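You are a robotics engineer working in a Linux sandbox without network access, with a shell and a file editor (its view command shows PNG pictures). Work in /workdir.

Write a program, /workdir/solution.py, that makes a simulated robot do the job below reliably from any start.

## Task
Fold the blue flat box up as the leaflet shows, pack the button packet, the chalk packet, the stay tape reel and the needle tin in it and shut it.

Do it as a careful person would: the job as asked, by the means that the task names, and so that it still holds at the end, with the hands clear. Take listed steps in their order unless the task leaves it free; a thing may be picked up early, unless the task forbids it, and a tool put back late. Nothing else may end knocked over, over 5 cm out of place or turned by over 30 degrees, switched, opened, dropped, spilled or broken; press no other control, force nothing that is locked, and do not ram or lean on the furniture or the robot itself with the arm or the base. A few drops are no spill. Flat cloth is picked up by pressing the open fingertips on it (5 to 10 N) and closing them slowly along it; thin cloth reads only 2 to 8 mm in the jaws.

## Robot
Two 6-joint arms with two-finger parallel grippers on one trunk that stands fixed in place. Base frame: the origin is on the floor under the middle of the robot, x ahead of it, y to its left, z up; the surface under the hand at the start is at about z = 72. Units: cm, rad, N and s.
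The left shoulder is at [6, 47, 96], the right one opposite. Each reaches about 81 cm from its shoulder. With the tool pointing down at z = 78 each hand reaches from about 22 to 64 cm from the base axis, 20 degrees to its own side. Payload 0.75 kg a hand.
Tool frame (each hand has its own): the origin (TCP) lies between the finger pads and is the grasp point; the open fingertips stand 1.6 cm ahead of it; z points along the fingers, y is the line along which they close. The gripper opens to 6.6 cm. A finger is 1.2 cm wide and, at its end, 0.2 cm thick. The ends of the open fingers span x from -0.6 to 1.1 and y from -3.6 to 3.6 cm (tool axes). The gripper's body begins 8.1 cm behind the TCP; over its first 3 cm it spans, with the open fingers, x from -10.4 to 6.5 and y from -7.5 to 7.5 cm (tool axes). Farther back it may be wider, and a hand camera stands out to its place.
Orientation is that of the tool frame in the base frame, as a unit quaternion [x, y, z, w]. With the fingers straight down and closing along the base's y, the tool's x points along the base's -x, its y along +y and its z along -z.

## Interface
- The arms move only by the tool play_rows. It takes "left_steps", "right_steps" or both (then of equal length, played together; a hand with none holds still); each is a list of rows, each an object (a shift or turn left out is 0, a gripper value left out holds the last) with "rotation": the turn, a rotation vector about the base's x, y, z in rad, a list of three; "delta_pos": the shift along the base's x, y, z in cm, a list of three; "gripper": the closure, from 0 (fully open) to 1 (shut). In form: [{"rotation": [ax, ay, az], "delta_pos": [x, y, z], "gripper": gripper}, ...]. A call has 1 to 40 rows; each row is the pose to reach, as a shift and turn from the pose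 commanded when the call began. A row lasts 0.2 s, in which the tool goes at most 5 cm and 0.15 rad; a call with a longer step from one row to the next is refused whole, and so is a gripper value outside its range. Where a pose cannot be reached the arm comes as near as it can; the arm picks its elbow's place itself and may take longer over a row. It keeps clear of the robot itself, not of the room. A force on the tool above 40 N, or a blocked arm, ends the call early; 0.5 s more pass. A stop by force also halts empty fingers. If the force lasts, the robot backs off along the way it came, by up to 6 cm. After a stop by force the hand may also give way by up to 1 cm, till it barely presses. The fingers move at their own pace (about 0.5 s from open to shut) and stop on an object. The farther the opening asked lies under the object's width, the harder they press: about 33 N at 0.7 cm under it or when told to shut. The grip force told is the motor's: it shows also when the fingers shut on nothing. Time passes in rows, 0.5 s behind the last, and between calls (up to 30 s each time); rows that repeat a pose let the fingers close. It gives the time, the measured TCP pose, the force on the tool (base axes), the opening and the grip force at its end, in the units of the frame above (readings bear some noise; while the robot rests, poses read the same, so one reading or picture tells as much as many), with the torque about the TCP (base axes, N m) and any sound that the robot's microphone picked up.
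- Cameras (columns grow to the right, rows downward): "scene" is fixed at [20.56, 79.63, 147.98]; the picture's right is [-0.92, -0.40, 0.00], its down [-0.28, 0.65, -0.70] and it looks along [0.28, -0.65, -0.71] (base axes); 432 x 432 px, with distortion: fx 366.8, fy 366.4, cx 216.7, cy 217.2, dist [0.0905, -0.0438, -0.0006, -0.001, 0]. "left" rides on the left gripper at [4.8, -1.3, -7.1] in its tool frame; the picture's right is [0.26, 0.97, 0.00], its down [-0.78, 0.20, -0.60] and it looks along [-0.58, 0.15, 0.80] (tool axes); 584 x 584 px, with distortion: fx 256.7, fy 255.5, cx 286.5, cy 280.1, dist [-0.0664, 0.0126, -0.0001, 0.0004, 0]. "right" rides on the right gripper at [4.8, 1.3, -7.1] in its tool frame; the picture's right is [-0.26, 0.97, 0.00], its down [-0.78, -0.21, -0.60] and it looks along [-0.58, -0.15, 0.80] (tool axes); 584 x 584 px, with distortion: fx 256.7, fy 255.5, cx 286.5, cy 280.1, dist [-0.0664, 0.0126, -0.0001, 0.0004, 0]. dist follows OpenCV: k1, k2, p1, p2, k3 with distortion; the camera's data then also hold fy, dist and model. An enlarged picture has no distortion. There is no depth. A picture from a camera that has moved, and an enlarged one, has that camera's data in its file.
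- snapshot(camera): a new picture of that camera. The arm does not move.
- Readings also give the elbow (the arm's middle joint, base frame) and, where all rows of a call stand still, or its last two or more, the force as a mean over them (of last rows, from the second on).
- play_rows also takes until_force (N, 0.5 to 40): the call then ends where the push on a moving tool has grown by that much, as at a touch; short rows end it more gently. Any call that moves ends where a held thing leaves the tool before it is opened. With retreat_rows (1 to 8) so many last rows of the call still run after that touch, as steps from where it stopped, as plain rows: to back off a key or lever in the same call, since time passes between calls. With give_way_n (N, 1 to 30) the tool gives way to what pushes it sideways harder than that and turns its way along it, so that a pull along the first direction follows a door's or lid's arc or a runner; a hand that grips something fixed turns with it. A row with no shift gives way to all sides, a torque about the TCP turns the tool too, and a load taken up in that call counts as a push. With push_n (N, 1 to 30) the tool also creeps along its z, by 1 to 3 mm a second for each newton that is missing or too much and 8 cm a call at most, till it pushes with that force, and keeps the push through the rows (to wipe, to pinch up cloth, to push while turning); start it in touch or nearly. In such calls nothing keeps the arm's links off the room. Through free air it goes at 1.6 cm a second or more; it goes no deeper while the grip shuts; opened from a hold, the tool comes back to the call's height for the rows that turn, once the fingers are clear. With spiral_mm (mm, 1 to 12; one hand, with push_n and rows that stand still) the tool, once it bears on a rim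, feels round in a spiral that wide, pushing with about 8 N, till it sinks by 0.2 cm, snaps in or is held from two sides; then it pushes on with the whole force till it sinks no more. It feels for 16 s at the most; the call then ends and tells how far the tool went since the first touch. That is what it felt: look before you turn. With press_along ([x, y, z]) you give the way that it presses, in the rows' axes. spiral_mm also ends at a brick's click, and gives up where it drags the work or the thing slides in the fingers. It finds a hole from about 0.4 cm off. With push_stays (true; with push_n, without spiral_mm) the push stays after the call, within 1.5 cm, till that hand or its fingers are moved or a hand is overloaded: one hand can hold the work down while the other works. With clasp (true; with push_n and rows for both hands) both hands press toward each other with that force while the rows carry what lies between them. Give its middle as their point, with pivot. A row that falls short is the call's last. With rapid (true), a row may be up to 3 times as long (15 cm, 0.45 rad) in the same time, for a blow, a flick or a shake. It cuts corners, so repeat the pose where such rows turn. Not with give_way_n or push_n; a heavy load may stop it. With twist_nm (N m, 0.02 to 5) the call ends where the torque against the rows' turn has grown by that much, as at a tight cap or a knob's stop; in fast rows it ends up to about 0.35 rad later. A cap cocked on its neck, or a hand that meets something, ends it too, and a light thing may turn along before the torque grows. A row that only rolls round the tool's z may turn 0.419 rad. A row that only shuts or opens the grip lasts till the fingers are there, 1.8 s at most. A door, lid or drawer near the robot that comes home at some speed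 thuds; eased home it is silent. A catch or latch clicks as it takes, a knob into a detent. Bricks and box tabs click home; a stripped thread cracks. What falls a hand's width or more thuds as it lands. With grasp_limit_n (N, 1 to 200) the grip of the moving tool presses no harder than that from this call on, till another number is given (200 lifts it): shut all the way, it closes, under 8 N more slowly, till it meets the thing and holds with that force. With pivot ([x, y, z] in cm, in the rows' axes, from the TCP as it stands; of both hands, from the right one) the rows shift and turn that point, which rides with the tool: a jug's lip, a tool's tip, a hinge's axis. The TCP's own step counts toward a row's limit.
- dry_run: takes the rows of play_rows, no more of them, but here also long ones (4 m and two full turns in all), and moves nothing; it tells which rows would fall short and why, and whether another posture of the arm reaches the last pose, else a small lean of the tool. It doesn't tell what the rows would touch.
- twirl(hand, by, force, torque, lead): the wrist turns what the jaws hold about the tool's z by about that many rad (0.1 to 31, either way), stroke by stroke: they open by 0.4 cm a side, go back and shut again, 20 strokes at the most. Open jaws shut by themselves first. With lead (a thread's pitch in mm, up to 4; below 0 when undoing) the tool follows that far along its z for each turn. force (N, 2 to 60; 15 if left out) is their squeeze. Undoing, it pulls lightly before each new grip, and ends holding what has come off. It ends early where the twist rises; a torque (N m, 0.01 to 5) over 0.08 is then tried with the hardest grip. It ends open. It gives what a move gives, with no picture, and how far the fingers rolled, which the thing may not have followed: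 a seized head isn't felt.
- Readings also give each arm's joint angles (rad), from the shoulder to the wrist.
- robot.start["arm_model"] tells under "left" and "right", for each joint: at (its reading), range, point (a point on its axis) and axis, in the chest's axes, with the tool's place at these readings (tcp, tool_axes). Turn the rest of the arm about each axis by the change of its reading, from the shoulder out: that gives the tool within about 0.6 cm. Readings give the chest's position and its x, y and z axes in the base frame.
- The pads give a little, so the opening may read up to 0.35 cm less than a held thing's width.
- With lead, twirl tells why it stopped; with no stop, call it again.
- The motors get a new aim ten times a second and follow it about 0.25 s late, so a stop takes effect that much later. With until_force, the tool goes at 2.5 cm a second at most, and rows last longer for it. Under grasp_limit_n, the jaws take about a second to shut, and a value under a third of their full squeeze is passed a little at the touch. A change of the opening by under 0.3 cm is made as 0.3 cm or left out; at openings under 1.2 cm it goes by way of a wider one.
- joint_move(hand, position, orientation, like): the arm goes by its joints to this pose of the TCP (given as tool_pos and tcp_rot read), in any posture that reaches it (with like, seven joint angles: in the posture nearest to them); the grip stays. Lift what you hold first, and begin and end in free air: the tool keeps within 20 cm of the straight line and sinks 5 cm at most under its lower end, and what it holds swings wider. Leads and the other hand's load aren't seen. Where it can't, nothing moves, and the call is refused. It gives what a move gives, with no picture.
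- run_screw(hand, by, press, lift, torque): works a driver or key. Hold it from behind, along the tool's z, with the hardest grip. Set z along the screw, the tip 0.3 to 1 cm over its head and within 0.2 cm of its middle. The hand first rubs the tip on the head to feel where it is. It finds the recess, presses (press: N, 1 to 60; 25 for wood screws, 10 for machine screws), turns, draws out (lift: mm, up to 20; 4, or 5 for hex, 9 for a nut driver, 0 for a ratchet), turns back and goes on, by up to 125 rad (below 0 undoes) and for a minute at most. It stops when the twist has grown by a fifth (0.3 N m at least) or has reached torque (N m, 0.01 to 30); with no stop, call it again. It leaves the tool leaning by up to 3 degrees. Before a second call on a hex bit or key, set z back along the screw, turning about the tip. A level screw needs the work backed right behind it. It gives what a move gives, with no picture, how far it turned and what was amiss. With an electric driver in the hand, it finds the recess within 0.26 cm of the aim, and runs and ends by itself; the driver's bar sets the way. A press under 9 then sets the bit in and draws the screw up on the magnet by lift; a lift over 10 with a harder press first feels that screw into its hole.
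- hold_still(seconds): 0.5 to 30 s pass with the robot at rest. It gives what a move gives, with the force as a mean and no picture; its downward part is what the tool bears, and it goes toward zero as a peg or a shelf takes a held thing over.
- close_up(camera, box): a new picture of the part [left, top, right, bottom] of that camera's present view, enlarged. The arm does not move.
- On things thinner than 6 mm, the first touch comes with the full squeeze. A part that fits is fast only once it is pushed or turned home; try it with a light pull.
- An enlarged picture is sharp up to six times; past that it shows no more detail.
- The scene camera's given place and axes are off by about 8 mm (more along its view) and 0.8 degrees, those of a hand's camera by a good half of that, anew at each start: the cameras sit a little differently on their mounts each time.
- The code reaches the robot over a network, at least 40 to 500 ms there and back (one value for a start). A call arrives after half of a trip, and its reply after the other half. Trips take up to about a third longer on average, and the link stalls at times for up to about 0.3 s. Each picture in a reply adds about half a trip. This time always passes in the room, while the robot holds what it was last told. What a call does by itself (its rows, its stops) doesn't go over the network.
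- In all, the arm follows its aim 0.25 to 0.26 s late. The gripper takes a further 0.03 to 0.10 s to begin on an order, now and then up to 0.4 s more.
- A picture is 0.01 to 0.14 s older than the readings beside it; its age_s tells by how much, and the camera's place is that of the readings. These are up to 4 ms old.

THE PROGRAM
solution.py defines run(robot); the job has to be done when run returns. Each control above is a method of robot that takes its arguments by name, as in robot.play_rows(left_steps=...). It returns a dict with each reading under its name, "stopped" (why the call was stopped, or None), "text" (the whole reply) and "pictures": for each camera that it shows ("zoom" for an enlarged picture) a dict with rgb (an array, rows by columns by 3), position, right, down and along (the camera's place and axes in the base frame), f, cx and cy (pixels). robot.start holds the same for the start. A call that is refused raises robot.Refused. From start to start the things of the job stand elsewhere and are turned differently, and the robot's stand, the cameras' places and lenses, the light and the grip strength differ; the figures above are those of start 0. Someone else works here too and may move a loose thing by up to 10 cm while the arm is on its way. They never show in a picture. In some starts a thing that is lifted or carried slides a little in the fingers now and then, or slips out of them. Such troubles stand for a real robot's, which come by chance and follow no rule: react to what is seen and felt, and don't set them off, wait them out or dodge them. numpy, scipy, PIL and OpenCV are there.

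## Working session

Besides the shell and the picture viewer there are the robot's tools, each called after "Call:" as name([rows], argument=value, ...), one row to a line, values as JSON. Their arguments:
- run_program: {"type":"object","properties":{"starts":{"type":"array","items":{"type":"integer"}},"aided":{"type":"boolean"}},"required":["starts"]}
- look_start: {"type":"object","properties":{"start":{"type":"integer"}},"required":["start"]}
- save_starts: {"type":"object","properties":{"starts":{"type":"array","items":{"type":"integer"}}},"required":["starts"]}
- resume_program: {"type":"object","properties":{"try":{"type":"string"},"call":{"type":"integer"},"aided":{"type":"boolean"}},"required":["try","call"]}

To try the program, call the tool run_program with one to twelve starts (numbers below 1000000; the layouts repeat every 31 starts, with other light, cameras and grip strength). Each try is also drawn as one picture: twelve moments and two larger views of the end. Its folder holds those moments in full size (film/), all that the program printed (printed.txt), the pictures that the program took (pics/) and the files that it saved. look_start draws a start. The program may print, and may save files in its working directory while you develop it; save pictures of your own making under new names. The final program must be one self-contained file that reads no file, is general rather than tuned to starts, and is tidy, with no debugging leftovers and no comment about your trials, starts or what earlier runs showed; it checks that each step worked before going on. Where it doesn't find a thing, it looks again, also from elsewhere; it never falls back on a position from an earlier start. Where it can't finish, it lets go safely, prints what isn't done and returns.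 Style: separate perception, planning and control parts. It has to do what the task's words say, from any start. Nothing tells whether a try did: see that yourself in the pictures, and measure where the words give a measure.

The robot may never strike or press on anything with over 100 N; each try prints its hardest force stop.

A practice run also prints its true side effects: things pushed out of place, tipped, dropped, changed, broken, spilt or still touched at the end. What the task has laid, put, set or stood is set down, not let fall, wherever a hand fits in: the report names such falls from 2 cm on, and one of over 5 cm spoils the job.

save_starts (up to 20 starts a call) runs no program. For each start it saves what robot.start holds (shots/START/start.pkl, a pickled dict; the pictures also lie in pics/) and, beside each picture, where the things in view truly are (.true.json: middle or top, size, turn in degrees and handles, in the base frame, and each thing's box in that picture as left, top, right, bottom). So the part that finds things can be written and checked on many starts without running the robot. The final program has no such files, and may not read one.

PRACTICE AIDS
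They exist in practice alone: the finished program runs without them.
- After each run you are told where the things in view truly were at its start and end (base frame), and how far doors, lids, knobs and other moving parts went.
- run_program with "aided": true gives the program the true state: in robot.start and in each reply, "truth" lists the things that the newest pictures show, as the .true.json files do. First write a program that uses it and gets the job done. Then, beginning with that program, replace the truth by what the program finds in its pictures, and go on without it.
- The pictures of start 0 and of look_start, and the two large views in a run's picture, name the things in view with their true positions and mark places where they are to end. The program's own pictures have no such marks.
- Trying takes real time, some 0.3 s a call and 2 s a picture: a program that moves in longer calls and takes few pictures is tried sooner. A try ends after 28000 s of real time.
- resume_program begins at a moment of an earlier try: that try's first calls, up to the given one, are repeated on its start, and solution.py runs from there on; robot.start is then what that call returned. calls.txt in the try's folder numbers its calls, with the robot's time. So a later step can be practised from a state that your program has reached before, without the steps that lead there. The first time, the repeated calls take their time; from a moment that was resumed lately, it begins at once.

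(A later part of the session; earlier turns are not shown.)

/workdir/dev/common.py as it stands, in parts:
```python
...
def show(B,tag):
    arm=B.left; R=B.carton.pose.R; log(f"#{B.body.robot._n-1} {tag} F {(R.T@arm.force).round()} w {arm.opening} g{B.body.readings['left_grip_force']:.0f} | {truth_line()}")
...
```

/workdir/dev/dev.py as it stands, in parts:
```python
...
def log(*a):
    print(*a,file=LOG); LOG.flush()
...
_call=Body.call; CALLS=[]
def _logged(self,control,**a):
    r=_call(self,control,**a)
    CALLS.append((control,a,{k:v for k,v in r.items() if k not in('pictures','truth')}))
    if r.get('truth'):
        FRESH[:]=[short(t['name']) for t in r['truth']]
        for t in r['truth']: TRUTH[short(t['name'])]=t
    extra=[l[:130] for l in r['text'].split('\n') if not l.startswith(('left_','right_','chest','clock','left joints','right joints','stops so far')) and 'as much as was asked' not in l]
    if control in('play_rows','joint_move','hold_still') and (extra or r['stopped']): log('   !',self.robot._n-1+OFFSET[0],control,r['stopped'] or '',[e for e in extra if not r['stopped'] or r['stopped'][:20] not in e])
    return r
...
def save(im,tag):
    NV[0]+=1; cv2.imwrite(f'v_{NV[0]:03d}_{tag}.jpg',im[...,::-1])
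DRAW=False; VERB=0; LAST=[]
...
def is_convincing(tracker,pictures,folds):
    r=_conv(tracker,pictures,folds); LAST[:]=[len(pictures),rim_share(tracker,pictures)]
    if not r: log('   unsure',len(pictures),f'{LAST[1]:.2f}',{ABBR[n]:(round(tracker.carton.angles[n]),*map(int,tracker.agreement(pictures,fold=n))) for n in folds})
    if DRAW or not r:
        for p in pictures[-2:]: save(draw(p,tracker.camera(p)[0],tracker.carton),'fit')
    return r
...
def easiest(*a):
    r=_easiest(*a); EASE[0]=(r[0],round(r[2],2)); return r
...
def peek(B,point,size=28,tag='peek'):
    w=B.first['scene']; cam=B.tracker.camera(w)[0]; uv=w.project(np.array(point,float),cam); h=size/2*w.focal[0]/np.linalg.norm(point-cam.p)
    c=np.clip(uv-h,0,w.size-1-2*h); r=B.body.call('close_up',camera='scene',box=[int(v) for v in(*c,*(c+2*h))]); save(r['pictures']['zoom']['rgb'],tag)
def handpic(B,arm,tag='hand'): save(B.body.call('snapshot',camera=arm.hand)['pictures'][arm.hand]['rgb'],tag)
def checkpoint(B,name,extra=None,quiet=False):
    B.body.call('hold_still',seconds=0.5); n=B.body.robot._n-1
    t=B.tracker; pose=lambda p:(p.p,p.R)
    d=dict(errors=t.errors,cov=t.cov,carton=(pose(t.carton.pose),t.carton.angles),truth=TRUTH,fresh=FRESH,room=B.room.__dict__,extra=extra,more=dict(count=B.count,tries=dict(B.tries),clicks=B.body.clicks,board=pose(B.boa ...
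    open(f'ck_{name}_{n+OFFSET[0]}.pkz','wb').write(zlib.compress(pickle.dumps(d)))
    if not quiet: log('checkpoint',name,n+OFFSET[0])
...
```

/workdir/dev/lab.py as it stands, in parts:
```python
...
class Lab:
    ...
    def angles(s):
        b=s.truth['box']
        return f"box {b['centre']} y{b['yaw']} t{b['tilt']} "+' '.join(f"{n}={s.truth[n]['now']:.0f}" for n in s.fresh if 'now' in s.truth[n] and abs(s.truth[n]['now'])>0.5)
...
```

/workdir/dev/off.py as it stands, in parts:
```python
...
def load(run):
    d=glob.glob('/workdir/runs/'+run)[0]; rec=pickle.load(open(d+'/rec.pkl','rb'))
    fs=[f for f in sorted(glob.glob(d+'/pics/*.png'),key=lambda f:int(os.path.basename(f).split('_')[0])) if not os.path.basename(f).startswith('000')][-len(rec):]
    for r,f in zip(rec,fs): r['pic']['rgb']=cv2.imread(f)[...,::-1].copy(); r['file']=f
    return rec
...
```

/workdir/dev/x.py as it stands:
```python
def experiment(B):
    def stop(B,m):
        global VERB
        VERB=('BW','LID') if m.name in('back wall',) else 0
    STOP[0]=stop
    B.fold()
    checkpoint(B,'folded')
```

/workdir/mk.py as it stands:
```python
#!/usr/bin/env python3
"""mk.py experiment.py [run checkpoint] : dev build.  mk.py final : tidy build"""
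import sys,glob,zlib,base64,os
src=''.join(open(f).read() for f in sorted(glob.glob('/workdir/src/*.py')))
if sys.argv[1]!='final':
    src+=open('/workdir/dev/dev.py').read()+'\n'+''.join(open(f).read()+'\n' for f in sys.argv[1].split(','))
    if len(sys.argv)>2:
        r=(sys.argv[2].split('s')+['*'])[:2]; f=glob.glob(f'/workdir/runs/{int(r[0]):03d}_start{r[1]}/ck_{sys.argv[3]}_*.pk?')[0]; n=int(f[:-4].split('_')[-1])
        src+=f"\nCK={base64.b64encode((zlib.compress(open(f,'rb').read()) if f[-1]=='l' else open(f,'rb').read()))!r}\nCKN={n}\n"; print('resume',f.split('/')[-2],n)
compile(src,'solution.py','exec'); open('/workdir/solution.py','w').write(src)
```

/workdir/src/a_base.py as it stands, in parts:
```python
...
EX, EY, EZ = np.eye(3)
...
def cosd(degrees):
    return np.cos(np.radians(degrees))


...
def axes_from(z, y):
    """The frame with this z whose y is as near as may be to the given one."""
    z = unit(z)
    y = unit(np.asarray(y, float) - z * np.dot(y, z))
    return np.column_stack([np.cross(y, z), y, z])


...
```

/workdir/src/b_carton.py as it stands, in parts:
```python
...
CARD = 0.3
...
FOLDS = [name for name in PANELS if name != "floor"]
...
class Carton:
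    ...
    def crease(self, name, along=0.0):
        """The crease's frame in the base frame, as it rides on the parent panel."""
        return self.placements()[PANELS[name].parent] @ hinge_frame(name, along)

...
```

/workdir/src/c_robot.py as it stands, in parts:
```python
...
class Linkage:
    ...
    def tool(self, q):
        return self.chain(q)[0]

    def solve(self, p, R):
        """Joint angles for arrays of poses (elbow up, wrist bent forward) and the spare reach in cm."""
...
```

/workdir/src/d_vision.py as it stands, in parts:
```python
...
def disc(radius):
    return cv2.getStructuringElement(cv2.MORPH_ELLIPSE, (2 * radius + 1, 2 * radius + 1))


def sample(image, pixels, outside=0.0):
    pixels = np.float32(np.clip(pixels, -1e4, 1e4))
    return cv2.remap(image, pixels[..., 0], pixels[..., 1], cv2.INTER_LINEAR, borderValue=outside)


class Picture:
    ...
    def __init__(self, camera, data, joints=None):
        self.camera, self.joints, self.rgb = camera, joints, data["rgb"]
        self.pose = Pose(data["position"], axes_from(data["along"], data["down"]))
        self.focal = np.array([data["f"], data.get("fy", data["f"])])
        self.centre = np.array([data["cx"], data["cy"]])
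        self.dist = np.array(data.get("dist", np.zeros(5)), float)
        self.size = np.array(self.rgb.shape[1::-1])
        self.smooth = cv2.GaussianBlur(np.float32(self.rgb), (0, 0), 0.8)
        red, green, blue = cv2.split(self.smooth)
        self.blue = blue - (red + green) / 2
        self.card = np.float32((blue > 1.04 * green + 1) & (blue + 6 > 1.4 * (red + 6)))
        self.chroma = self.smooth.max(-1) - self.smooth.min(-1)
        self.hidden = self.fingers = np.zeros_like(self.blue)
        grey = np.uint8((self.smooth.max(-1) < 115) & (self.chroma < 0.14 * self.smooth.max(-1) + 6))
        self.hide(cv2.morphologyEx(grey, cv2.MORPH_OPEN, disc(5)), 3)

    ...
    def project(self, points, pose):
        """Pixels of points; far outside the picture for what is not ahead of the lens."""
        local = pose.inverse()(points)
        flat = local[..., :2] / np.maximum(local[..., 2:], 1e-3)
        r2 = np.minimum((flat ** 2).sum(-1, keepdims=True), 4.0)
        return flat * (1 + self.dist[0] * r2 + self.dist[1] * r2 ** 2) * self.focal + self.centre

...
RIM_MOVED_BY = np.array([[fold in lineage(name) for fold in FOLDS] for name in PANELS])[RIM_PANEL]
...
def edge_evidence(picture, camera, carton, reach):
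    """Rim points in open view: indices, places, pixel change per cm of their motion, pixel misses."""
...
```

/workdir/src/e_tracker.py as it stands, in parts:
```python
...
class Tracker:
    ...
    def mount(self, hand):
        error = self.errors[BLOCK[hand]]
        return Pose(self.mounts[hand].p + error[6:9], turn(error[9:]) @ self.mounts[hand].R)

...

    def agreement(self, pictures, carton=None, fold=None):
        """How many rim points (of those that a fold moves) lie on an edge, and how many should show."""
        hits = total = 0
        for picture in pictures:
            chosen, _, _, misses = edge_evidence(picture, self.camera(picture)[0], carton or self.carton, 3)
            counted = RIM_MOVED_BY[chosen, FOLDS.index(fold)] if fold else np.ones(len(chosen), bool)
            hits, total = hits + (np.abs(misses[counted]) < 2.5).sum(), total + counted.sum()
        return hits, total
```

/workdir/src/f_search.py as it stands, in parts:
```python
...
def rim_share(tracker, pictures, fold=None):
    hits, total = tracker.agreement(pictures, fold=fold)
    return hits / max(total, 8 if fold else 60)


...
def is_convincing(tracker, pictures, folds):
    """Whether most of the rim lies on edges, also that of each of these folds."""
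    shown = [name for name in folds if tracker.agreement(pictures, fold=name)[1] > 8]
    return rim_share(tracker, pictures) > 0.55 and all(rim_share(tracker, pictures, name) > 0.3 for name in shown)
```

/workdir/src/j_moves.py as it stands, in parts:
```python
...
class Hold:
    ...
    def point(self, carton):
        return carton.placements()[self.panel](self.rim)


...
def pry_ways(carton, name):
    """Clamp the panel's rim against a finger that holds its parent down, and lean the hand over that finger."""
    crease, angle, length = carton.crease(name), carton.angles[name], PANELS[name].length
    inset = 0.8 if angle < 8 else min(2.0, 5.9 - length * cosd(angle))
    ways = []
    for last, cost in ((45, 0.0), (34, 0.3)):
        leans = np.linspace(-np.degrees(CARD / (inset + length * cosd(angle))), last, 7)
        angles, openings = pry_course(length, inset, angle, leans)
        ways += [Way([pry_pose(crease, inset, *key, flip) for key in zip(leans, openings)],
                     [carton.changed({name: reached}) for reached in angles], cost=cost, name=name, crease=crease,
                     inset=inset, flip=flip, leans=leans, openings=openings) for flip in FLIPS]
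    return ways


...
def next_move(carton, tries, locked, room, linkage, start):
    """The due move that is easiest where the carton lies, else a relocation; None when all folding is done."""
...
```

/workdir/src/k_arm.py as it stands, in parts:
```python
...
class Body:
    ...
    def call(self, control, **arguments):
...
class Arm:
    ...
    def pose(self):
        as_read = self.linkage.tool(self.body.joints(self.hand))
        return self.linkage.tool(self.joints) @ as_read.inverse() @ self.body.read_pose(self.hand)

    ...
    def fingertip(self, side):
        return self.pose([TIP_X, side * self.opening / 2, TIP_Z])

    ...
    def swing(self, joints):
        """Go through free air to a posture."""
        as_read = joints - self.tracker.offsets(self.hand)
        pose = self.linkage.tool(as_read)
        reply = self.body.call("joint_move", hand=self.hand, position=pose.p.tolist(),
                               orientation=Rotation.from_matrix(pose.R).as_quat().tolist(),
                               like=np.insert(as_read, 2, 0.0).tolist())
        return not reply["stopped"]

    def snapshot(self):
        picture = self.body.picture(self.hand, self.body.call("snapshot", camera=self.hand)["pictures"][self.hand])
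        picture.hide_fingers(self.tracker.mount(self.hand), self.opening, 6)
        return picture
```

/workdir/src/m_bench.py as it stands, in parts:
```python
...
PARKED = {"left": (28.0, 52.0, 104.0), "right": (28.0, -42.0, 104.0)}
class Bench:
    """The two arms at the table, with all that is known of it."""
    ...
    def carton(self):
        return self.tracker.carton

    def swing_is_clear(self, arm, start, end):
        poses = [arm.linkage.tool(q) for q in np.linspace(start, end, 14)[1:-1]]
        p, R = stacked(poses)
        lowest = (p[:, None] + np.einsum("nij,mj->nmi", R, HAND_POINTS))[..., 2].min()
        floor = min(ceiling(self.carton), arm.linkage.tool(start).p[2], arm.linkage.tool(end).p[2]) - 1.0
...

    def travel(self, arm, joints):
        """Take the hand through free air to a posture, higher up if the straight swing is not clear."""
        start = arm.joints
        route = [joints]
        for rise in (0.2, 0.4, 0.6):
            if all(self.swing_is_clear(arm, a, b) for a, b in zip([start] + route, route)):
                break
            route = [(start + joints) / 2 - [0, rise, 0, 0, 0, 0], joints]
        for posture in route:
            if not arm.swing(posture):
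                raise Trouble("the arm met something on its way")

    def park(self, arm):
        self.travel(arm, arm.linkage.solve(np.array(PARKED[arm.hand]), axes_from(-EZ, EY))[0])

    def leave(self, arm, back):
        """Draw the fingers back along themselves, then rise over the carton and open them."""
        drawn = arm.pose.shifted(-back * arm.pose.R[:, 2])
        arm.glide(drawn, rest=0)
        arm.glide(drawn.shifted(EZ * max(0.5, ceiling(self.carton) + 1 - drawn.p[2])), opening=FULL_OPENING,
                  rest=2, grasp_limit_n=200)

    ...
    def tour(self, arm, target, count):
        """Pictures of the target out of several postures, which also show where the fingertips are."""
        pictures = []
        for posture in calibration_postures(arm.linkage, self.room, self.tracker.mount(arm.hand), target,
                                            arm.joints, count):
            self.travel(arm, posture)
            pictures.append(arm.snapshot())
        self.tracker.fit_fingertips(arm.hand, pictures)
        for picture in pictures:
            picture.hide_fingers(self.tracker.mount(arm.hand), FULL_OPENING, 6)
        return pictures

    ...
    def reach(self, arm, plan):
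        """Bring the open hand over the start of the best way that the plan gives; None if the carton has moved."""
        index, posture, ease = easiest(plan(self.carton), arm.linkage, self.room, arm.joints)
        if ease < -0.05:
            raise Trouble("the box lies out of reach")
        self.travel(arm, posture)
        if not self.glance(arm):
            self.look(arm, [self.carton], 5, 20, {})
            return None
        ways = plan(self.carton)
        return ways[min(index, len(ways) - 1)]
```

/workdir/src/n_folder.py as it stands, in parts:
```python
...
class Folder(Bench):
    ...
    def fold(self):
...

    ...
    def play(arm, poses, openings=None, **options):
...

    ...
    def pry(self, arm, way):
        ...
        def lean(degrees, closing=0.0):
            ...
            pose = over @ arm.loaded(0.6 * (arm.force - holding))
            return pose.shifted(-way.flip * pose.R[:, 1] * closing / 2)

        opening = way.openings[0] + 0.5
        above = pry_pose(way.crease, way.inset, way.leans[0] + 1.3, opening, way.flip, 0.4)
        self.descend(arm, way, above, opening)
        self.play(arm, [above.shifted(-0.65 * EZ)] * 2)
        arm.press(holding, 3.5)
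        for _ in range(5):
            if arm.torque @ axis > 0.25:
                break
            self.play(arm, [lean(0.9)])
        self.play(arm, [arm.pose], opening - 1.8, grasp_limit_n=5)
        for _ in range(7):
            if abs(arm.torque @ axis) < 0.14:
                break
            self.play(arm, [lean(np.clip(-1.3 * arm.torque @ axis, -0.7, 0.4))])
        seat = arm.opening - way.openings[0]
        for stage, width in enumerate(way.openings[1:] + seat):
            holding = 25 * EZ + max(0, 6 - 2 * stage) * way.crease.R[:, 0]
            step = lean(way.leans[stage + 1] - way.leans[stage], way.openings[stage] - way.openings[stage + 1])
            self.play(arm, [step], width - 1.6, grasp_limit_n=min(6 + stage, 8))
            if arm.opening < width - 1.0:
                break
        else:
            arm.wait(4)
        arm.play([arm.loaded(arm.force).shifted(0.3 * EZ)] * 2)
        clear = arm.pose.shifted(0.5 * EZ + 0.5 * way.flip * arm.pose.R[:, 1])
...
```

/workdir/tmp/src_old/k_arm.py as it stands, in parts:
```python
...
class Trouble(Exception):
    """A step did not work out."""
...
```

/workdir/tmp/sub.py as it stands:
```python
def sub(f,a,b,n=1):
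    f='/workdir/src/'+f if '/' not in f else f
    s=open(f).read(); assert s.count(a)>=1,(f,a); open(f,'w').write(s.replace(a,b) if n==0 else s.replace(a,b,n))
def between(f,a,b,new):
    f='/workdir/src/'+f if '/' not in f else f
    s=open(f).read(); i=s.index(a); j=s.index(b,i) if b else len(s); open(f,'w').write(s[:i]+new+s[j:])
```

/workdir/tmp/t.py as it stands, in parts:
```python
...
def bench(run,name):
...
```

View /workdir/tmp/s.png

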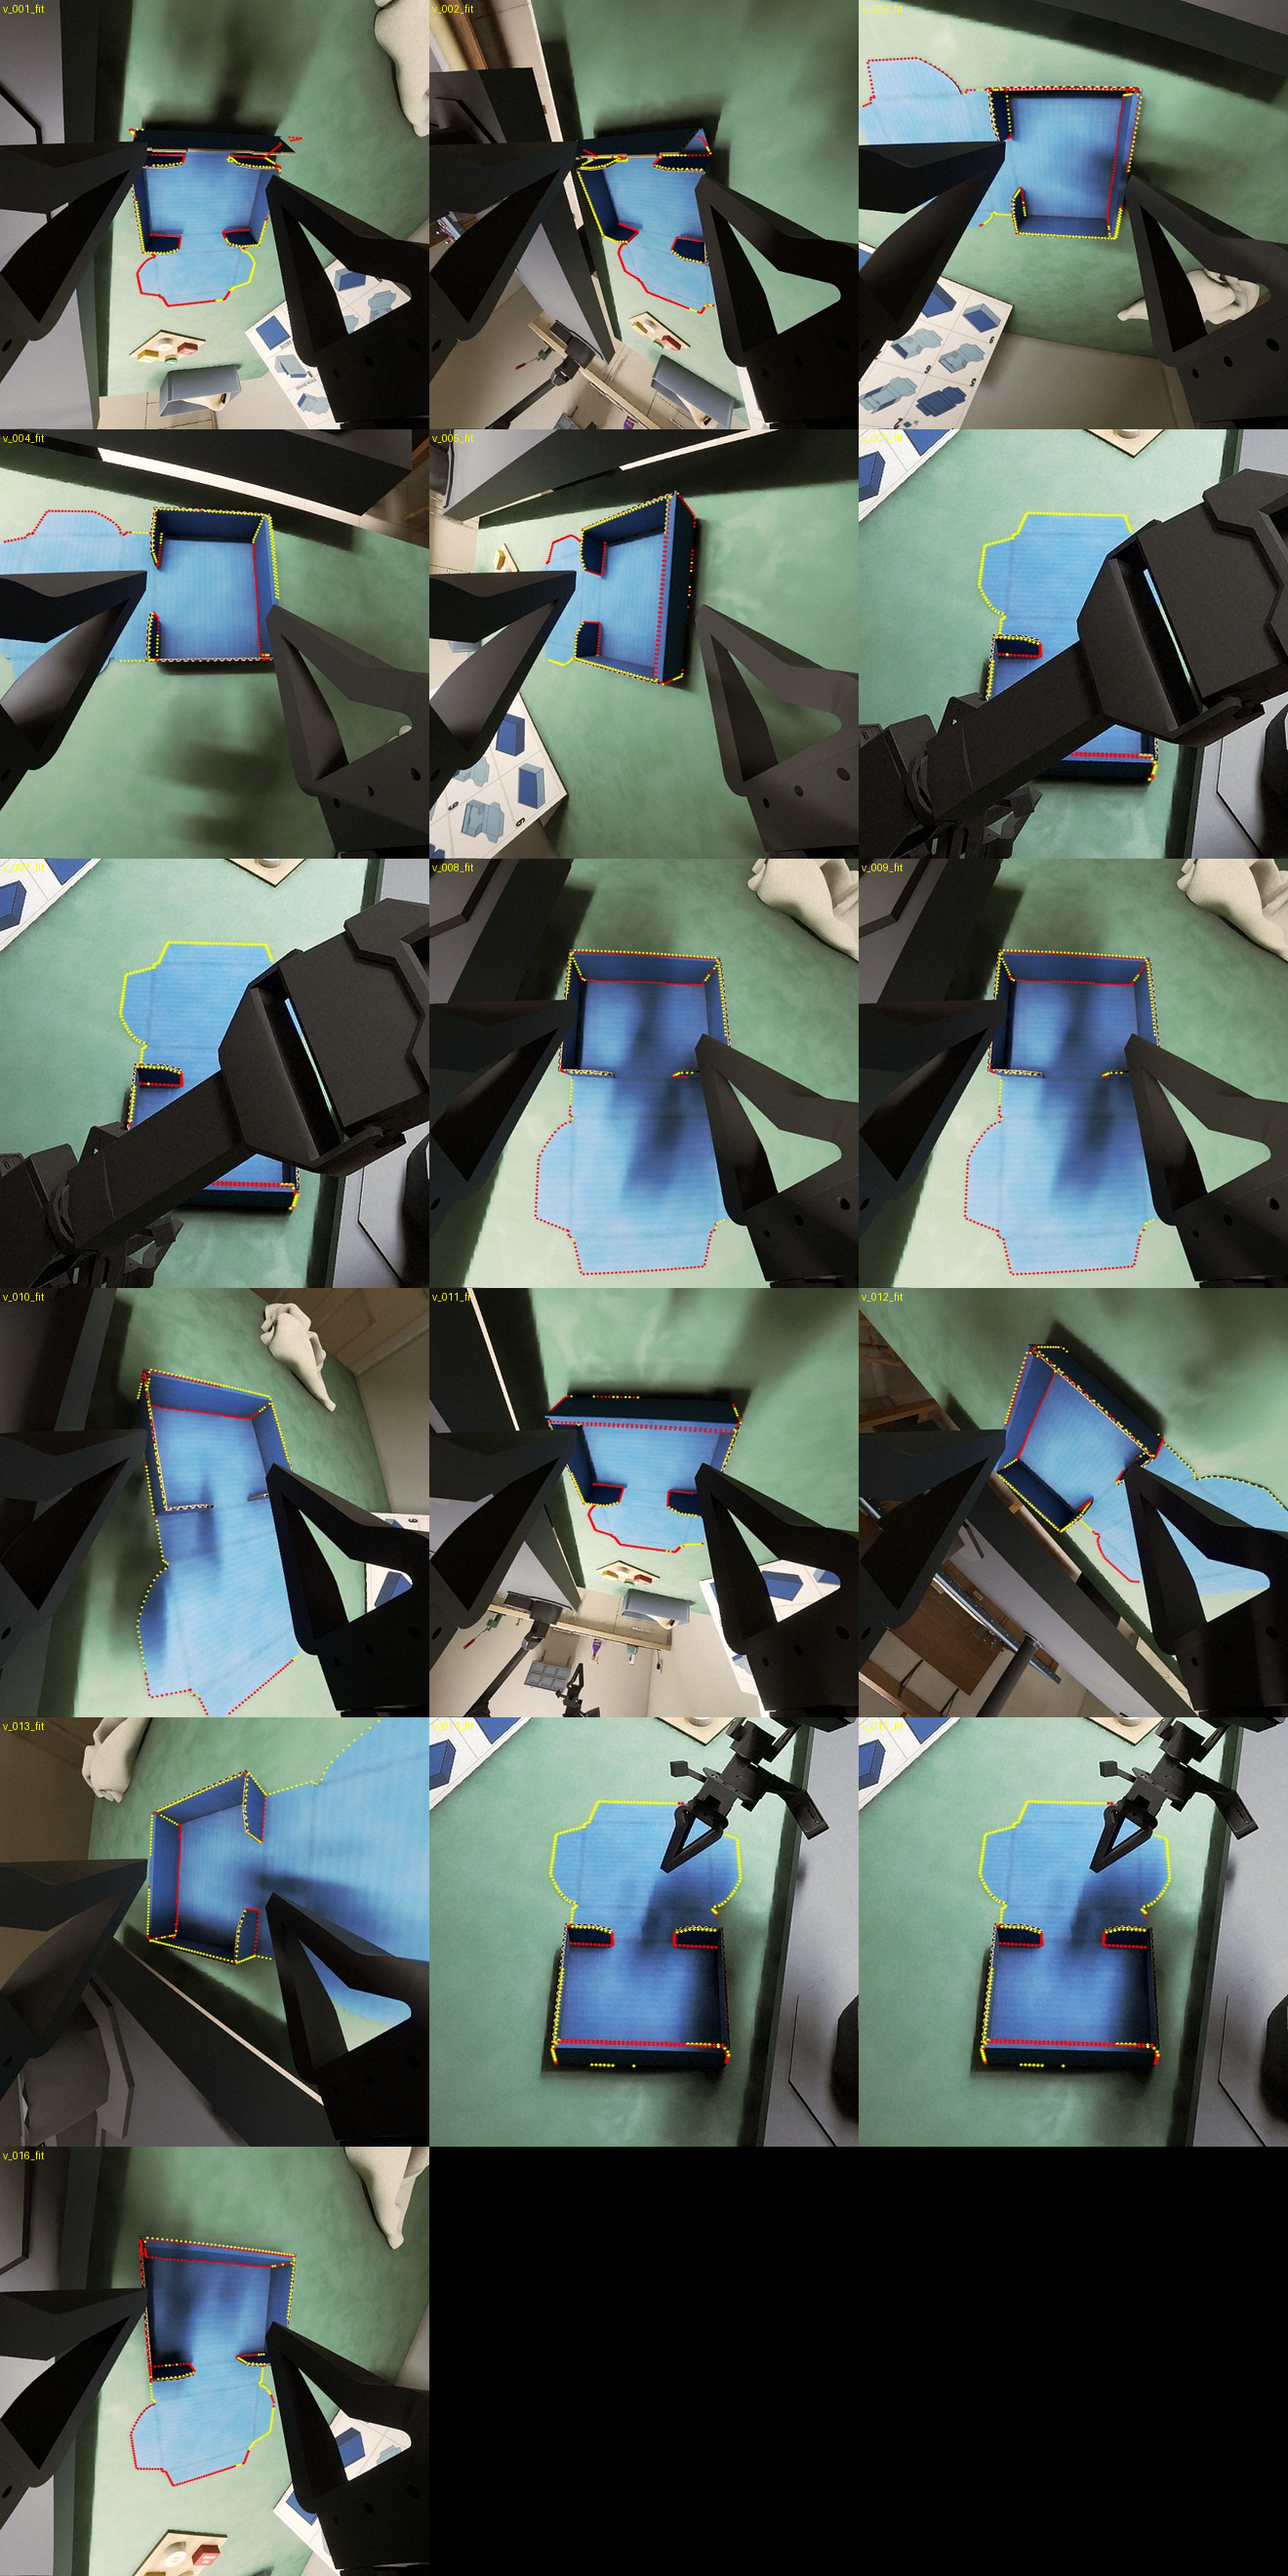

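```bash
cd /workdir && tail -4 runs/055_start13/calls.txt | cut -c1-400; python3 - <<'E'
import pickle,numpy as np
C=pickle.load(open('/workdir/runs/055_start13/calls.pkl','rb'))
print(C[-1][2]['left_joint angles'],C[-1][2]['left_tool_pos'])
exec(open('/workdir/tmp/t.py').read())
B=bench('55','m17'); m=next_move(B.carton,B.tries,True,B.room,B.left.linkage,B.left.joints); print(m.key,m.goal and (m.goal.p,m.goal.yaw))
i,q,e=easiest(m.plan(B.carton),B.left.linkage,B.room,B.left.joints); print(i,q,e,B.left.joints,B.left.linkage.tool(q).p,B.left.linkage.low,B.left.linkage.high, B.swing_is_clear(B.left,B.left.joints,q))
E
```

```text
433 869.9 s snapshot
434 870.3 s close_up
435 877.9 s joint_move
436 878.1 s snapshotTraceback (most recent call last):
  File "<stdin>", line 3, in <module>
KeyError: 'left_joint angles'
```

```bash
cd /workdir && ls runs/055_start13/ | tr '\n' ' '; python3 - <<'E'
import pickle,numpy as np
exec(open('/workdir/tmp/t.py').read())
B=bench('55','m17'); m=next_move(B.carton,B.tries,True,B.room,B.left.linkage,B.left.joints); print(m.key,m.goal and (m.goal.p,m.goal.yaw))
i,q,e=easiest(m.plan(B.carton),B.left.linkage,B.room,B.left.joints); print(i,q,e,B.left.joints,B.left.linkage.tool(q).p,B.left.linkage.low,B.left.linkage.high, B.swing_is_clear(B.left,B.left.joints,q))
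E
python3 - <<'E'
from PIL import Image; import numpy as np,glob
for f in sorted(glob.glob('/workdir/runs/055_start13/v_00[38]*.jpg')):
    a=np.array(Image.open(f)); print(f,a[150,60],a[170,40],a[100,130],a[500,200],a[540,300],a[560,150])
E
```

```text
calls.pkl calls.txt ck_m14_347.pkz ck_m15_371.pkz ck_m16_415.pkz film film.png log.txt pics printed.txt solution.py v_001_fit.jpg v_002_fit.jpg v_003_fit.jpg v_004_fit.jpg v_005_fit.jpg v_006_fit.jpg v_007_fit.jpg v_008_fit.jpg v_009_fit.jpg v_010_fit.jpg v_011_fit.jpg v_012_fit.jpg v_013_fit.jpg v_014_fit.jpg v_015_fit.jpg v_016_fit.jpg /workdir/runs/055_start13/v_003_fit.jpg [165 205 230] [169 206 232] [200 213 193] [128 122 108] [101  96  77] [135 129 115]
/workdir/runs/055_start13/v_008_fit.jpg [27 26 24] [27 28 23] [19 19 17] [175 207 230] [166 202 226] [216 223 205]Traceback (most recent call last):
  File "<stdin>", line 3, in <module>
  File "<string>", line 6, in bench
IndexError: list index out of range
```

```bash
cd /workdir && python3 - <<'E'
exec(open('/workdir/tmp/sub.py').read())
sub('d_vision.py','''        self.card = np.float32((blue > 1.04 * green + 1) & (blue + 6 > 1.4 * (red + 6)))
''','''        self.card = np.float32((blue > 1.04 * green + 1) & (blue + 6 > np.interp(blue, [170, 235], [1.4, 1.15]) * (red + 6)))
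        self.edgeless = cv2.erode(np.maximum(self.card, self.smooth.max(-1) < 28), disc(3))
''')
between('e_tracker.py','    def agreement(',None,'''    def agreement(self, pictures, carton=None, fold=None, lenient=False):
        """How many rim points (of those that a fold moves) lie on an edge, and how many should show.

        A lenient count does not miss them where blue lies on blue or in deep shade.
        """
        hits = total = 0
        for picture in pictures:
            camera = self.camera(picture)[0]
            chosen, points, _, misses = edge_evidence(picture, camera, carton or self.carton, 3)
            found = np.abs(misses) < 2.5
            counted = RIM_MOVED_BY[chosen, FOLDS.index(fold)] if fold else np.ones(len(chosen), bool)
            if lenient and len(chosen):
                counted &= found | (sample(picture.edgeless, picture.project(points, camera)[None])[0] < 0.5)
            hits, total = hits + (found & counted).sum(), total + counted.sum()
        return hits, total
''')
sub('f_search.py','tracker.agreement(pictures, fold=fold)','tracker.agreement(pictures, fold=fold, lenient=not fold)')
sub('f_search.py','> 0.55 and all','> 0.62 and all')
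sub('k_arm.py','''        """Go through free air to a posture."""''','''        """Go through free air to a posture; False if the robot finds no way there."""''')
between('k_arm.py','        reply = self.body.call("joint_move"','    def snapshot','''        try:
            reply = self.body.call("joint_move", hand=self.hand, position=pose.p.tolist(),
                                   orientation=Rotation.from_matrix(pose.R).as_quat().tolist(),
                                   like=np.insert(as_read, 2, 0.0).tolist())
        except Trouble:
            return False
        if reply["stopped"]:
            raise Trouble("the arm met something on its way")
        return True

''')
between('m_bench.py','    def travel(','    def leave','''    def travel(self, arm, joints):
        """Take the hand through free air to a posture, higher up or by a detour if need be; False if it cannot."""
        start = arm.joints
        routes = [[joints]] + [[(start + joints) / 2 - [0, rise, 0, 0, 0, 0], joints] for rise in (0.2, 0.4, 0.6)]
        clear = [route for route in routes if all(self.swing_is_clear(arm, *leg) for leg in zip([start] + route, route))]
        routes = (clear or routes[-1:])[:2] + [[self.parked(arm), joints]]
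        return any(all(arm.swing(posture) for posture in route) for route in routes)

    @staticmethod
    def parked(arm):
        return arm.linkage.solve(np.array(PARKED[arm.hand]), axes_from(-EZ, EY))[0]

    def park(self, arm):
        self.travel(arm, self.parked(arm))

''')
sub('m_bench.py','''            self.travel(arm, posture)
            pictures.append(arm.snapshot())
        self.tracker''','''            if self.travel(arm, posture):
                pictures.append(arm.snapshot())
        self.tracker''')
sub('m_bench.py','''        pictures = []
        for count in range(1, 6):
            eyes = [picture.pose.p for picture in pictures]
''','''        pictures, eyes = [], []
        for count in range(1, 6):
''')
sub('m_bench.py','''                self.travel(arm, posture)
                pictures.append(arm.snapshot())
            if posture is None''','''                self.travel(arm, posture)
                eyes.append(arm.linkage.tool(posture)(self.tracker.mount(arm.hand).p))
                pictures.append(arm.snapshot())
            if posture is None''')
sub('m_bench.py','''        if ease < -0.05:
            raise Trouble("the box lies out of reach")
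        self.travel(arm, posture)
''','''        if ease < -0.05 or not self.travel(arm, posture):
            raise Trouble("the box lies out of reach")
''')
sub('dev/dev.py','''    r=_call(self,control,**a)
''','''    try: r=_call(self,control,**a)
    except Trouble as t: log('   REFUSED',str(t)[:100],{k:np.round(v,2) for k,v in a.items() if k in('position','like')},self.readings['left_joint angles']); raise
''')
sub('dev/dev.py',"if DRAW or not r:\n        for p in pictures[-2:]","if DRAW or not r:\n        for p in pictures[-2 if len(pictures)==2 else -1:]")
E
./mk.py dev/x.py 51s13 m14
```

```text
resume 051_start13 346
```

Call:
resume_program(try="051_start13", call=346, aided=true)

```text
start 13: the program ran to its end; ended at 924 s after 143 calls; force stops 0; side effects: trim box lid is still touched; picture: runs/056_start13/film.png
truly, at the start (base frame, cm): blue flat box middle [32.7, 22.6, 72.1], turned -115.0 degrees; button packet middle [42.3, -9.8, 73.6], turned 154.0 degrees; blue flat box inside top [32.9, 22.6, 72.3], turned -115.0 degrees; chalk packet middle [30.8, -13.8, 73.6], turned 154.0 degrees; stay tape reel middle [34.6, -6.1, 73.6], turned 154.0 degrees; needle tin middle [38.5, -17.6, 73.6], turned 154.0 degrees; blue flat box back wall middle [41.6, 18.5, 72.1], turned to -0.0 degrees (shut 90.0, open 0.0); blue flat box right side middle [27.8, 12.2, 72.1], turned to 0.0 degrees (shut 90.0, open 0.0); blue flat box right back ear middle [36.6, 8.1, 72.1], turned to 0.0 degrees (shut 90.0, open 0.0); blue flat box left side middle [37.6, 33.0, 72.1], turned to 0.0 degrees (shut 90.0, open 0.0); blue flat box left back ear middle [46.4, 28.9, 72.1], turned to 0.0 degrees (shut 90.0, open 0.0); blue flat box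 lid middle [49.9, 14.5, 72.1], turned to 0.0 degrees (shut 90.0, open 0.0); blue flat box front wall middle [23.9, 26.8, 72.1], turned to -0.0 degrees (shut 90.0, open 0.0); trimmings board middle [36.6, -11.8, 72.4], turned 154.0 degrees; blue flat box wall top middle [21.4, 27.9, 72.1], turned to -0.0 degrees (shut 90.0, open 0.0); blue flat box right lid wing middle [45.8, 4.9, 72.1], turned to 0.0 degrees (shut 90.0, open 0.0)
truly, at the end (base frame, cm): blue flat box middle [83.4, 58.2, 90.0], turned 70.0 degrees; button packet middle [42.3, -9.8, 73.6], turned 154.0 degrees; chalk packet middle [30.8, -13.8, 73.6], turned 154.0 degrees; stay tape reel middle [34.6, -6.1, 73.6], turned 154.0 degrees; needle tin middle [38.5, -17.6, 73.6], turned 154.0 degrees; blue flat box left lid wing middle [63.7, 58.0, 82.2], turned to 45.2 degrees (shut 90.0, open 0.0); blue flat box lid middle [66.9, 66.4, 86.8], turned to 20.0 degrees (shut 90.0, open 0.0); blue flat box lid flap middle [58.6, 69.1, 87.1], turned to 1.0 degrees (shut 90.0, open 0.0); blue flat box left back ear middle [74.7, 55.8, 86.0], turned to 90.7 degrees (shut 90.0, open 0.0); blue flat box back wall middle [75.5, 63.1, 87.1], turned to 3.7 degrees (shut 90.0, open 0.0); blue flat box left side middle [79.7, 50.2, 86.6], turned to 89.2 degrees (shut 90.0, open 0.0); pressing cloth middle [54.4, 75.1, 74.4], its own corners [[53.4, 73.0, 73.7], [47.0, 85.5, 73.1], [50.7, 83.8, 75.0], [68.2, 64.8, 72.1]], 28% lying open; blue flat box left front ear middle [86.2, 48.9, 90.4], turned to 89.6 degrees (shut 90.0, open 0.0); blue flat box inner wall middle [87.6, 54.0, 93.8], turned to 88.6 degrees (shut 90.0, open 0.0); blue flat box wall top middle [86.7, 52.9, 95.7], turned to 90.5 degrees (shut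 90.0, open 0.0); blue flat box front wall middle [88.2, 53.6, 94.0], turned to 89.4 degrees (shut 90.0, open 0.0)
truly, parts that move: blue flat box back wall turns from 90 (shut) to 0 (open) degrees: -0 at the start, -2.2 to 4.1 on the way, 3.7 at the end; blue flat box right side turns from 90 (shut) to 0 (open) degrees: 0 at the start, 0 to 90.5 on the way, 89.2 at the end; blue flat box right back ear turns from 90 (shut) to 0 (open) degrees: 0 at the start, 0 to 87.4 on the way, 87.4 at the end; blue flat box left side turns from 90 (shut) to 0 (open) degrees: 0 at the start, 0 to 90.3 on the way, 89.2 at the end; blue flat box left back ear turns from 90 (shut) to 0 (open) degrees: 0 at the start, 0 to 90.7 on the way, 90.7 at the end; blue flat box lid turns from 90 (shut) to 0 (open) degrees: 0 at the start, -4.2 to 29.3 on the way, 20 at the end; blue flat box front wall turns from 90 (shut) to 0 (open) degrees: -0 at the start, -0 to 89.9 on the way, 89.4 at the end; blue flat box wall top turns from 90 (shut) to 0 (open) degrees: -0 at the start, -0 to 98.4 on the way, 90.5 at the end
```

```bash
cd /workdir && ./sheet.py v_ -s 300 -c 4 | cut -c1-190
```

```text
   unsure 2 0.84 {'WT': (20, 3, 19)}
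m14 #347 pinch WT e(1, 0.85) v4:0.83 (32.5,42.6,-166)[0.2,-0.4,-1] FW42 WT57 LS85 LFE88 LBE93 RS83 RFE88 RBE89
   ! 393 play_rows stopped in row 5 (left hand): the held thing left the tool; the commanded pose is now the measured one []
   ! 394 play_rows stopped in row 3 (left hand): the held thing left the tool; the commanded pose is now the measured one []
m15 #371 roll IW e(1, 0.71) v2:0.81 (32.3,42.6,-166)[0.4,-0.2,-1] FW90 WT90/78 IW90/101 LS90 LFE90 LBE92 RS90 RFE90 RBE88
   ! 413 play_rows  ['heard: click, click']
m16 #406 press WT e(1, 1.0) v2:0.84 (32.2,42.7,-166)[0.4,-0.4,-0] FW90 WT90 IW90 LS90 LFE90 LBE92 RS90 RFE90 RBE89
m17 #424 pry LLW e(0, 0.91) v2:0.91 (32.0,42.9,-166)[0.2,-0.3,-1] FW90 WT90 IW90 LS90 LFE90 LBE91 LLW10 RS90? RFE90? RBE89
   unsure 2 0.26 {'LLW': (26, 0, 31)}
   unsure 4 0.06 {'LLW': (42, 0, 36)}
   unsure 5 0.05 {'LLW': (26, 0, 10)}
   unsure 6 0.12 {'LLW': (42, 0, 0)}
m18 #452 pry LLW e(0, 0.97) v6:0.12 (59.4,58.4,-75)[24.0,-0.2,145] FW90? WT90? IW90? BW0/4 LID-0/20 LS90 LFE90 LBE91 LLW42/45 RS90 RFE90? RBE89
TROUBLE the box was lost from sight
end #143 clock 923.6 real 275

/workdir/runs/056_start13 7
```

```bash
cd /workdir && cat tmp/c.py; python3 tmp/c.py 56 m18 'left lid wing' 77 135 2>&1 | cut -c1-150 | head -70; ls runs/056_start13/film
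```

```text
exec(open('/workdir/tmp/t.py').read())
run,ck,name,a,b=sys.argv[1:6]; a,b=int(a),int(b)
B=bench(run,ck); r=(run.split('s')+['*'])[:2]; C=pickle.load(open(glob.glob(f'/workdir/runs/{int(r[0]):03d}_start{r[1]}/calls.pkl')[0],'rb')); H=B.carton.crease(name); I=H.inverse()
for i in range(a,b):
    c,args,rep=C[i]; B.body.readings.update(rep); arm=B.left
    if c!='play_rows': continue
    t=sorted([I(arm.fingertip(s))[[0,2]] for s in(1,-1)],key=lambda v:v[0]); z=I.R@arm.pose.R[:,2]
    print(i+1,'in',t[0],'out',t[1],f'lean {np.degrees(np.arctan2(z[0],-z[2])):.1f}','F',(H.R.T@arm.force).round(),f"M {(H.R.T@arm.torque)[1]:.2f} w {arm.opening} g {rep['left_grip_force']:.0f}",args.get('grasp_limit_n',''))
81 in [-0.03  0.9 ] out [5.11 0.7 ] lean -2.2 F [1. 0. 2.] M 0.05 w 5.14 g 0 200
82 in [-0.22  0.58] out [4.91 0.38] lean -2.2 F [ 1. -1.  2.] M 0.03 w 5.14 g 0 
83 in [-0.29  0.25] out [4.85 0.07] lean -2.0 F [-2.  1.  8.] M 0.19 w 5.14 g 0 
84 in [-0.47  0.23] out [4.55 0.01] lean -2.4 F [10. -1. 20.] M 0.43 w 5.03 g 0 
85 in [-0.47  0.2 ] out [4.64 0.  ] lean -2.3 F [ 7.  0. 25.] M 0.72 w 5.11 g 0 
86 in [-0.46  0.22] out [ 4.13 -0.01] lean -2.9 F [ 2.  3. 25.] M 0.44 w 4.59 g 7 5
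87 in [-0.47  0.23] out [ 4.12 -0.  ] lean -2.9 F [ 4.  2. 24.] M 0.31 w 4.59 g 6 
88 in [-0.57  0.2 ] out [ 4.01 -0.06] lean -3.4 F [ 4.  1. 23.] M -0.24 w 4.59 g 7 
89 in [-0.56  0.21] out [ 4.02 -0.07] lean -3.5 F [ 5.  2. 24.] M -0.45 w 4.59 g 6 
90 in [-0.56  0.2 ] out [ 4.02 -0.08] lean -3.5 F [ 8. -4. 26.] M -0.21 w 4.59 g 7 
91 in [-0.56  0.2 ] out [ 4.03 -0.07] lean -3.3 F [ 5.  2. 27.] M 0.18 w 4.59 g 7 
92 in [-0.56  0.2 ] out [ 4.03 -0.07] lean -3.3 F [ 8. -2. 26.] M 0.29 w 4.59 g 6 
93 in [-0.57  0.21] out [ 4.02 -0.06] lean -3.3 F [ 4.  4. 23.] M -0.07 w 4.59 g 7 
94 in [-0.57  0.22] out [3.97 0.55] lean 4.2 F [ 8. -4. 27.] M 0.67 w 4.55 g 5 6
95 in [-0.59  0.26] out [3.82 1.22] lean 12.2 F [ 6. -0. 24.] M 0.67 w 4.51 g 6 7
96 in [-0.59  0.27] out [3.57 1.83] lean 20.5 F [ 0. -1. 25.] M 0.65 w 4.44 g 6 8
97 in [-0.44  0.3 ] out [2.03 1.64] lean 28.5 F [-2.  2. 21.] M 0.09 w 2.81 g 0 8
98 in [-0.3   0.46] out [2.   1.73] lean 28.9 F [-1.  0. -0.] M 0.04 w 2.63 g 0 
99 in [-0.88  0.38] out [2.66 2.3 ] lean 28.5 F [-0.  0. -1.] M -0.03 w 4.03 g 0 200
100 in [-2.6   4.98] out [0.92 6.94] lean 29.1 F [ 3. -3. -3.] M 0.00 w 4.03 g 0 
101 in [-4.39  7.29] out [ 1.42 10.39] lean 28.1 F [ 3. -4. -3.] M -0.05 w 6.59 g 0 200
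109 in [-1.92  0.56] out [4.36 0.42] lean -1.3 F [ 2. -1.  1.] M 0.08 w 6.29 g 0 200
110 in [-2.11  0.25] out [4.22 0.05] lean -1.8 F [-4.  5. 10.] M 0.24 w 6.33 g 1 
111 in [-2.56  0.23] out [ 3.8  -0.05] lean -2.5 F [ 8. -2. 19.] M -0.07 w 6.36 g 2 
112 in [-2.55  0.22] out [ 3.81 -0.06] lean -2.5 F [ 5.  1. 25.] M 0.17 w 6.36 g 1 
113 in [-2.54  0.21] out [ 3.71 -0.03] lean -2.3 F [ 9. -1. 27.] M 0.99 w 6.25 g 0 
114 in [-2.57  0.2 ] out [ 3.31 -0.04] lean -2.3 F [ 7. -0. 30.] M 0.97 w 5.88 g 7 5
115 in [-2.57  0.21] out [ 3.31 -0.04] lean -2.4 F [ 3.  2. 23.] M 0.44 w 5.88 g 7 
116 in [-2.58  0.22] out [ 3.29 -0.07] lean -2.8 F [ 2.  2. 23.] M -0.51 w 5.88 g 7 
117 in [-2.55  0.22] out [ 3.3  -0.08] lean -2.9 F [ 7.  0. 23.] M -0.67 w 5.85 g 6 
118 in [-2.54  0.22] out [ 3.3  -0.07] lean -2.8 F [ 8. -2. 25.] M -0.26 w 5.85 g 6 
119 in [-2.53  0.21] out [ 3.28 -0.06] lean -2.6 F [11. -3. 28.] M 0.83 w 5.81 g 5 
120 in [-2.54  0.21] out [ 3.27 -0.06] lean -2.7 F [ 2.  3. 25.] M 0.33 w 5.81 g 5 
121 in [-2.49  0.22] out [ 3.27 -0.07] lean -3.0 F [ 3.  3. 23.] M -0.73 w 5.77 g 4 
122 in [-2.5   0.23] out [3.15 0.63] lean 4.0 F [ 9. -3. 30.] M 0.99 w 5.66 g 4 6
123 in [-2.48  0.23] out [2.9  1.42] lean 12.5 F [ 5. -0. 27.] M 0.85 w 5.51 g 5 7
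124 in [-2.5   0.26] out [2.5  2.11] lean 20.2 F [ 3. -1. 21.] M 0.58 w 5.33 g 6 8
125 in [-2.5   0.28] out [1.95 2.71] lean 28.6 F [-1. -0. 24.] M 0.43 w 5.07 g 6 8
126 in [-2.47  0.33] out [1.33 3.17] lean 36.7 F [ 2. -1. 19.] M -0.01 w 4.74 g 6 8
127 in [-2.46  0.28] out [0.68 3.42] lean 45.0 F [-3.  1. 28.] M 0.14 w 4.44 g 6 8
129 in [-1.99  0.82] out [1.01 4.04] lean 47.1 F [ 2. -1. -2.] M 0.08 w 4.4 g 5 
130 in [-2.5   0.81] out [1.48 5.04] lean 46.7 F [ 1. -1. -5.] M -0.13 w 5.81 g 0 200
131 in [-5.58  4.42] out [-1.64  8.68] lean 47.2 F [ 1. -3. -5.] M -0.01 w 5.81 g 0 
132 in [-6.47  6.91] out [-1.94 11.71] lean 46.7 F [ 1. -3. -3.] M -0.03 w 6.59 g 0 200
00_689s.png
01_727s.png
02_727s.png
03_765s.png
04_765s.png
05_806s.png
06_806s.png
07_849s.png
08_849s.png
09_895s.png
10_895s.png
11_924s.png
```

View /workdir/tmp/s.png

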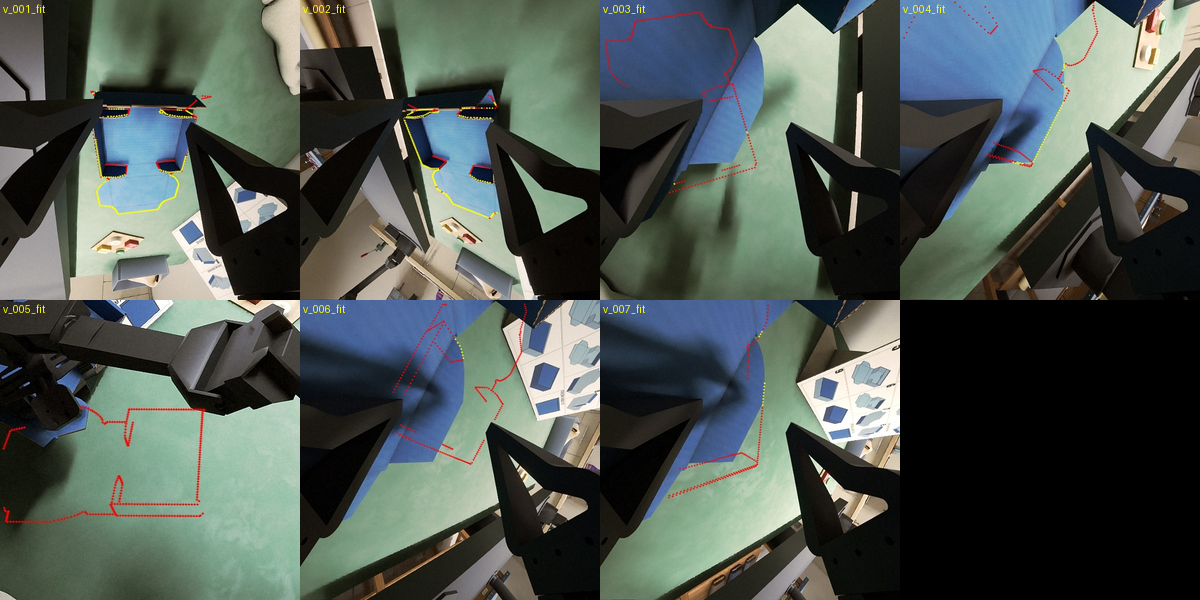

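```bash
cd /workdir && python3 - <<'E'
from PIL import Image
import glob
a=Image.open('runs/056_start13/v_007_fit.jpg').crop((40,100,340,400)).resize((500,500),Image.LANCZOS).point(lambda v:255*(v/255)**.6)
f=Image.open('runs/056_start13/film.png'); print(f.size)
b=Image.open('runs/056_start13/film/11_924s.png'); print(b.size); b=b.resize((int(b.size[0]*500/b.size[1]),500))
W=Image.new('RGB',(500+b.size[0],500)); W.paste(a,(0,0)); W.paste(b,(500,0)); W.save('tmp/s.png')
E
```

```text
(1280, 1000)
(640, 400)
```

View /workdir/tmp/s.png

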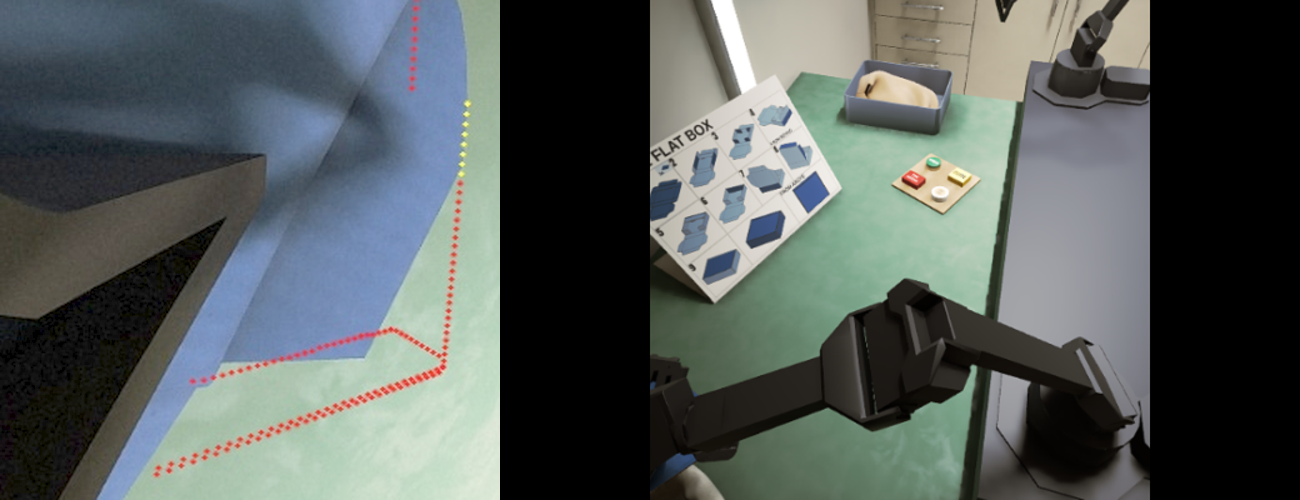

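```bash
cd /workdir && python3 - <<'E'
exec(open('/workdir/tmp/sub.py').read())
between('n_folder.py','        for _ in range(5):\n            if arm.torque @ axis > 0.25','        seat = arm.opening','''        flat = way.states[0].angles[way.name] < 8
        for _ in range(5 * flat):
            if arm.torque @ axis > 0.25:
                break
            self.play(arm, [lean(0.9)])
        self.play(arm, [arm.pose], opening - 1.8, grasp_limit_n=5)
        for _ in range(7 * flat):
            if arm.torque @ axis < 0.12:
                break
            self.play(arm, [lean(-0.55)])
''')
sub('n_folder.py','holding = 25 * EZ + max(0, 6 - 2 * stage) * way.crease.R[:, 0]','holding = (25 - 2 * stage) * EZ + max(0, 6 - 2 * stage) * way.crease.R[:, 0]')
sub('j_moves.py','''        leans = np.linspace(-np.degrees(CARD / (inset + length * cosd(angle))), last, 7)''','''        leans = np.linspace(-np.degrees(CARD / (inset + length)) if angle < 8 else -0.7, last, 7)''')
E
cat > dev/x.py <<'E'
_leave=Bench.leave
def leave(B,arm,back):
    _leave(B,arm,back)
    if 'lid' in FRESH and TRUTH['lid']['centre'][2]>74 and B.carton.angles['back wall']<10:
        log('STUCK',TRUTH['lid'],arm.fingertip(1),arm.fingertip(-1),arm.pose.R); handpic(B,arm); peek(B,arm.pose.p,14); raise Halt
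Bench.leave=leave
def experiment(B):
    def stop(B,m):
        global VERB
        VERB=('BW','LID') if m.name in('back wall',) else 0
    STOP[0]=stop
    B.fold()
    checkpoint(B,'folded')
E
./mk.py dev/x.py 56 m17
```

```text
resume 056_start13 424
```

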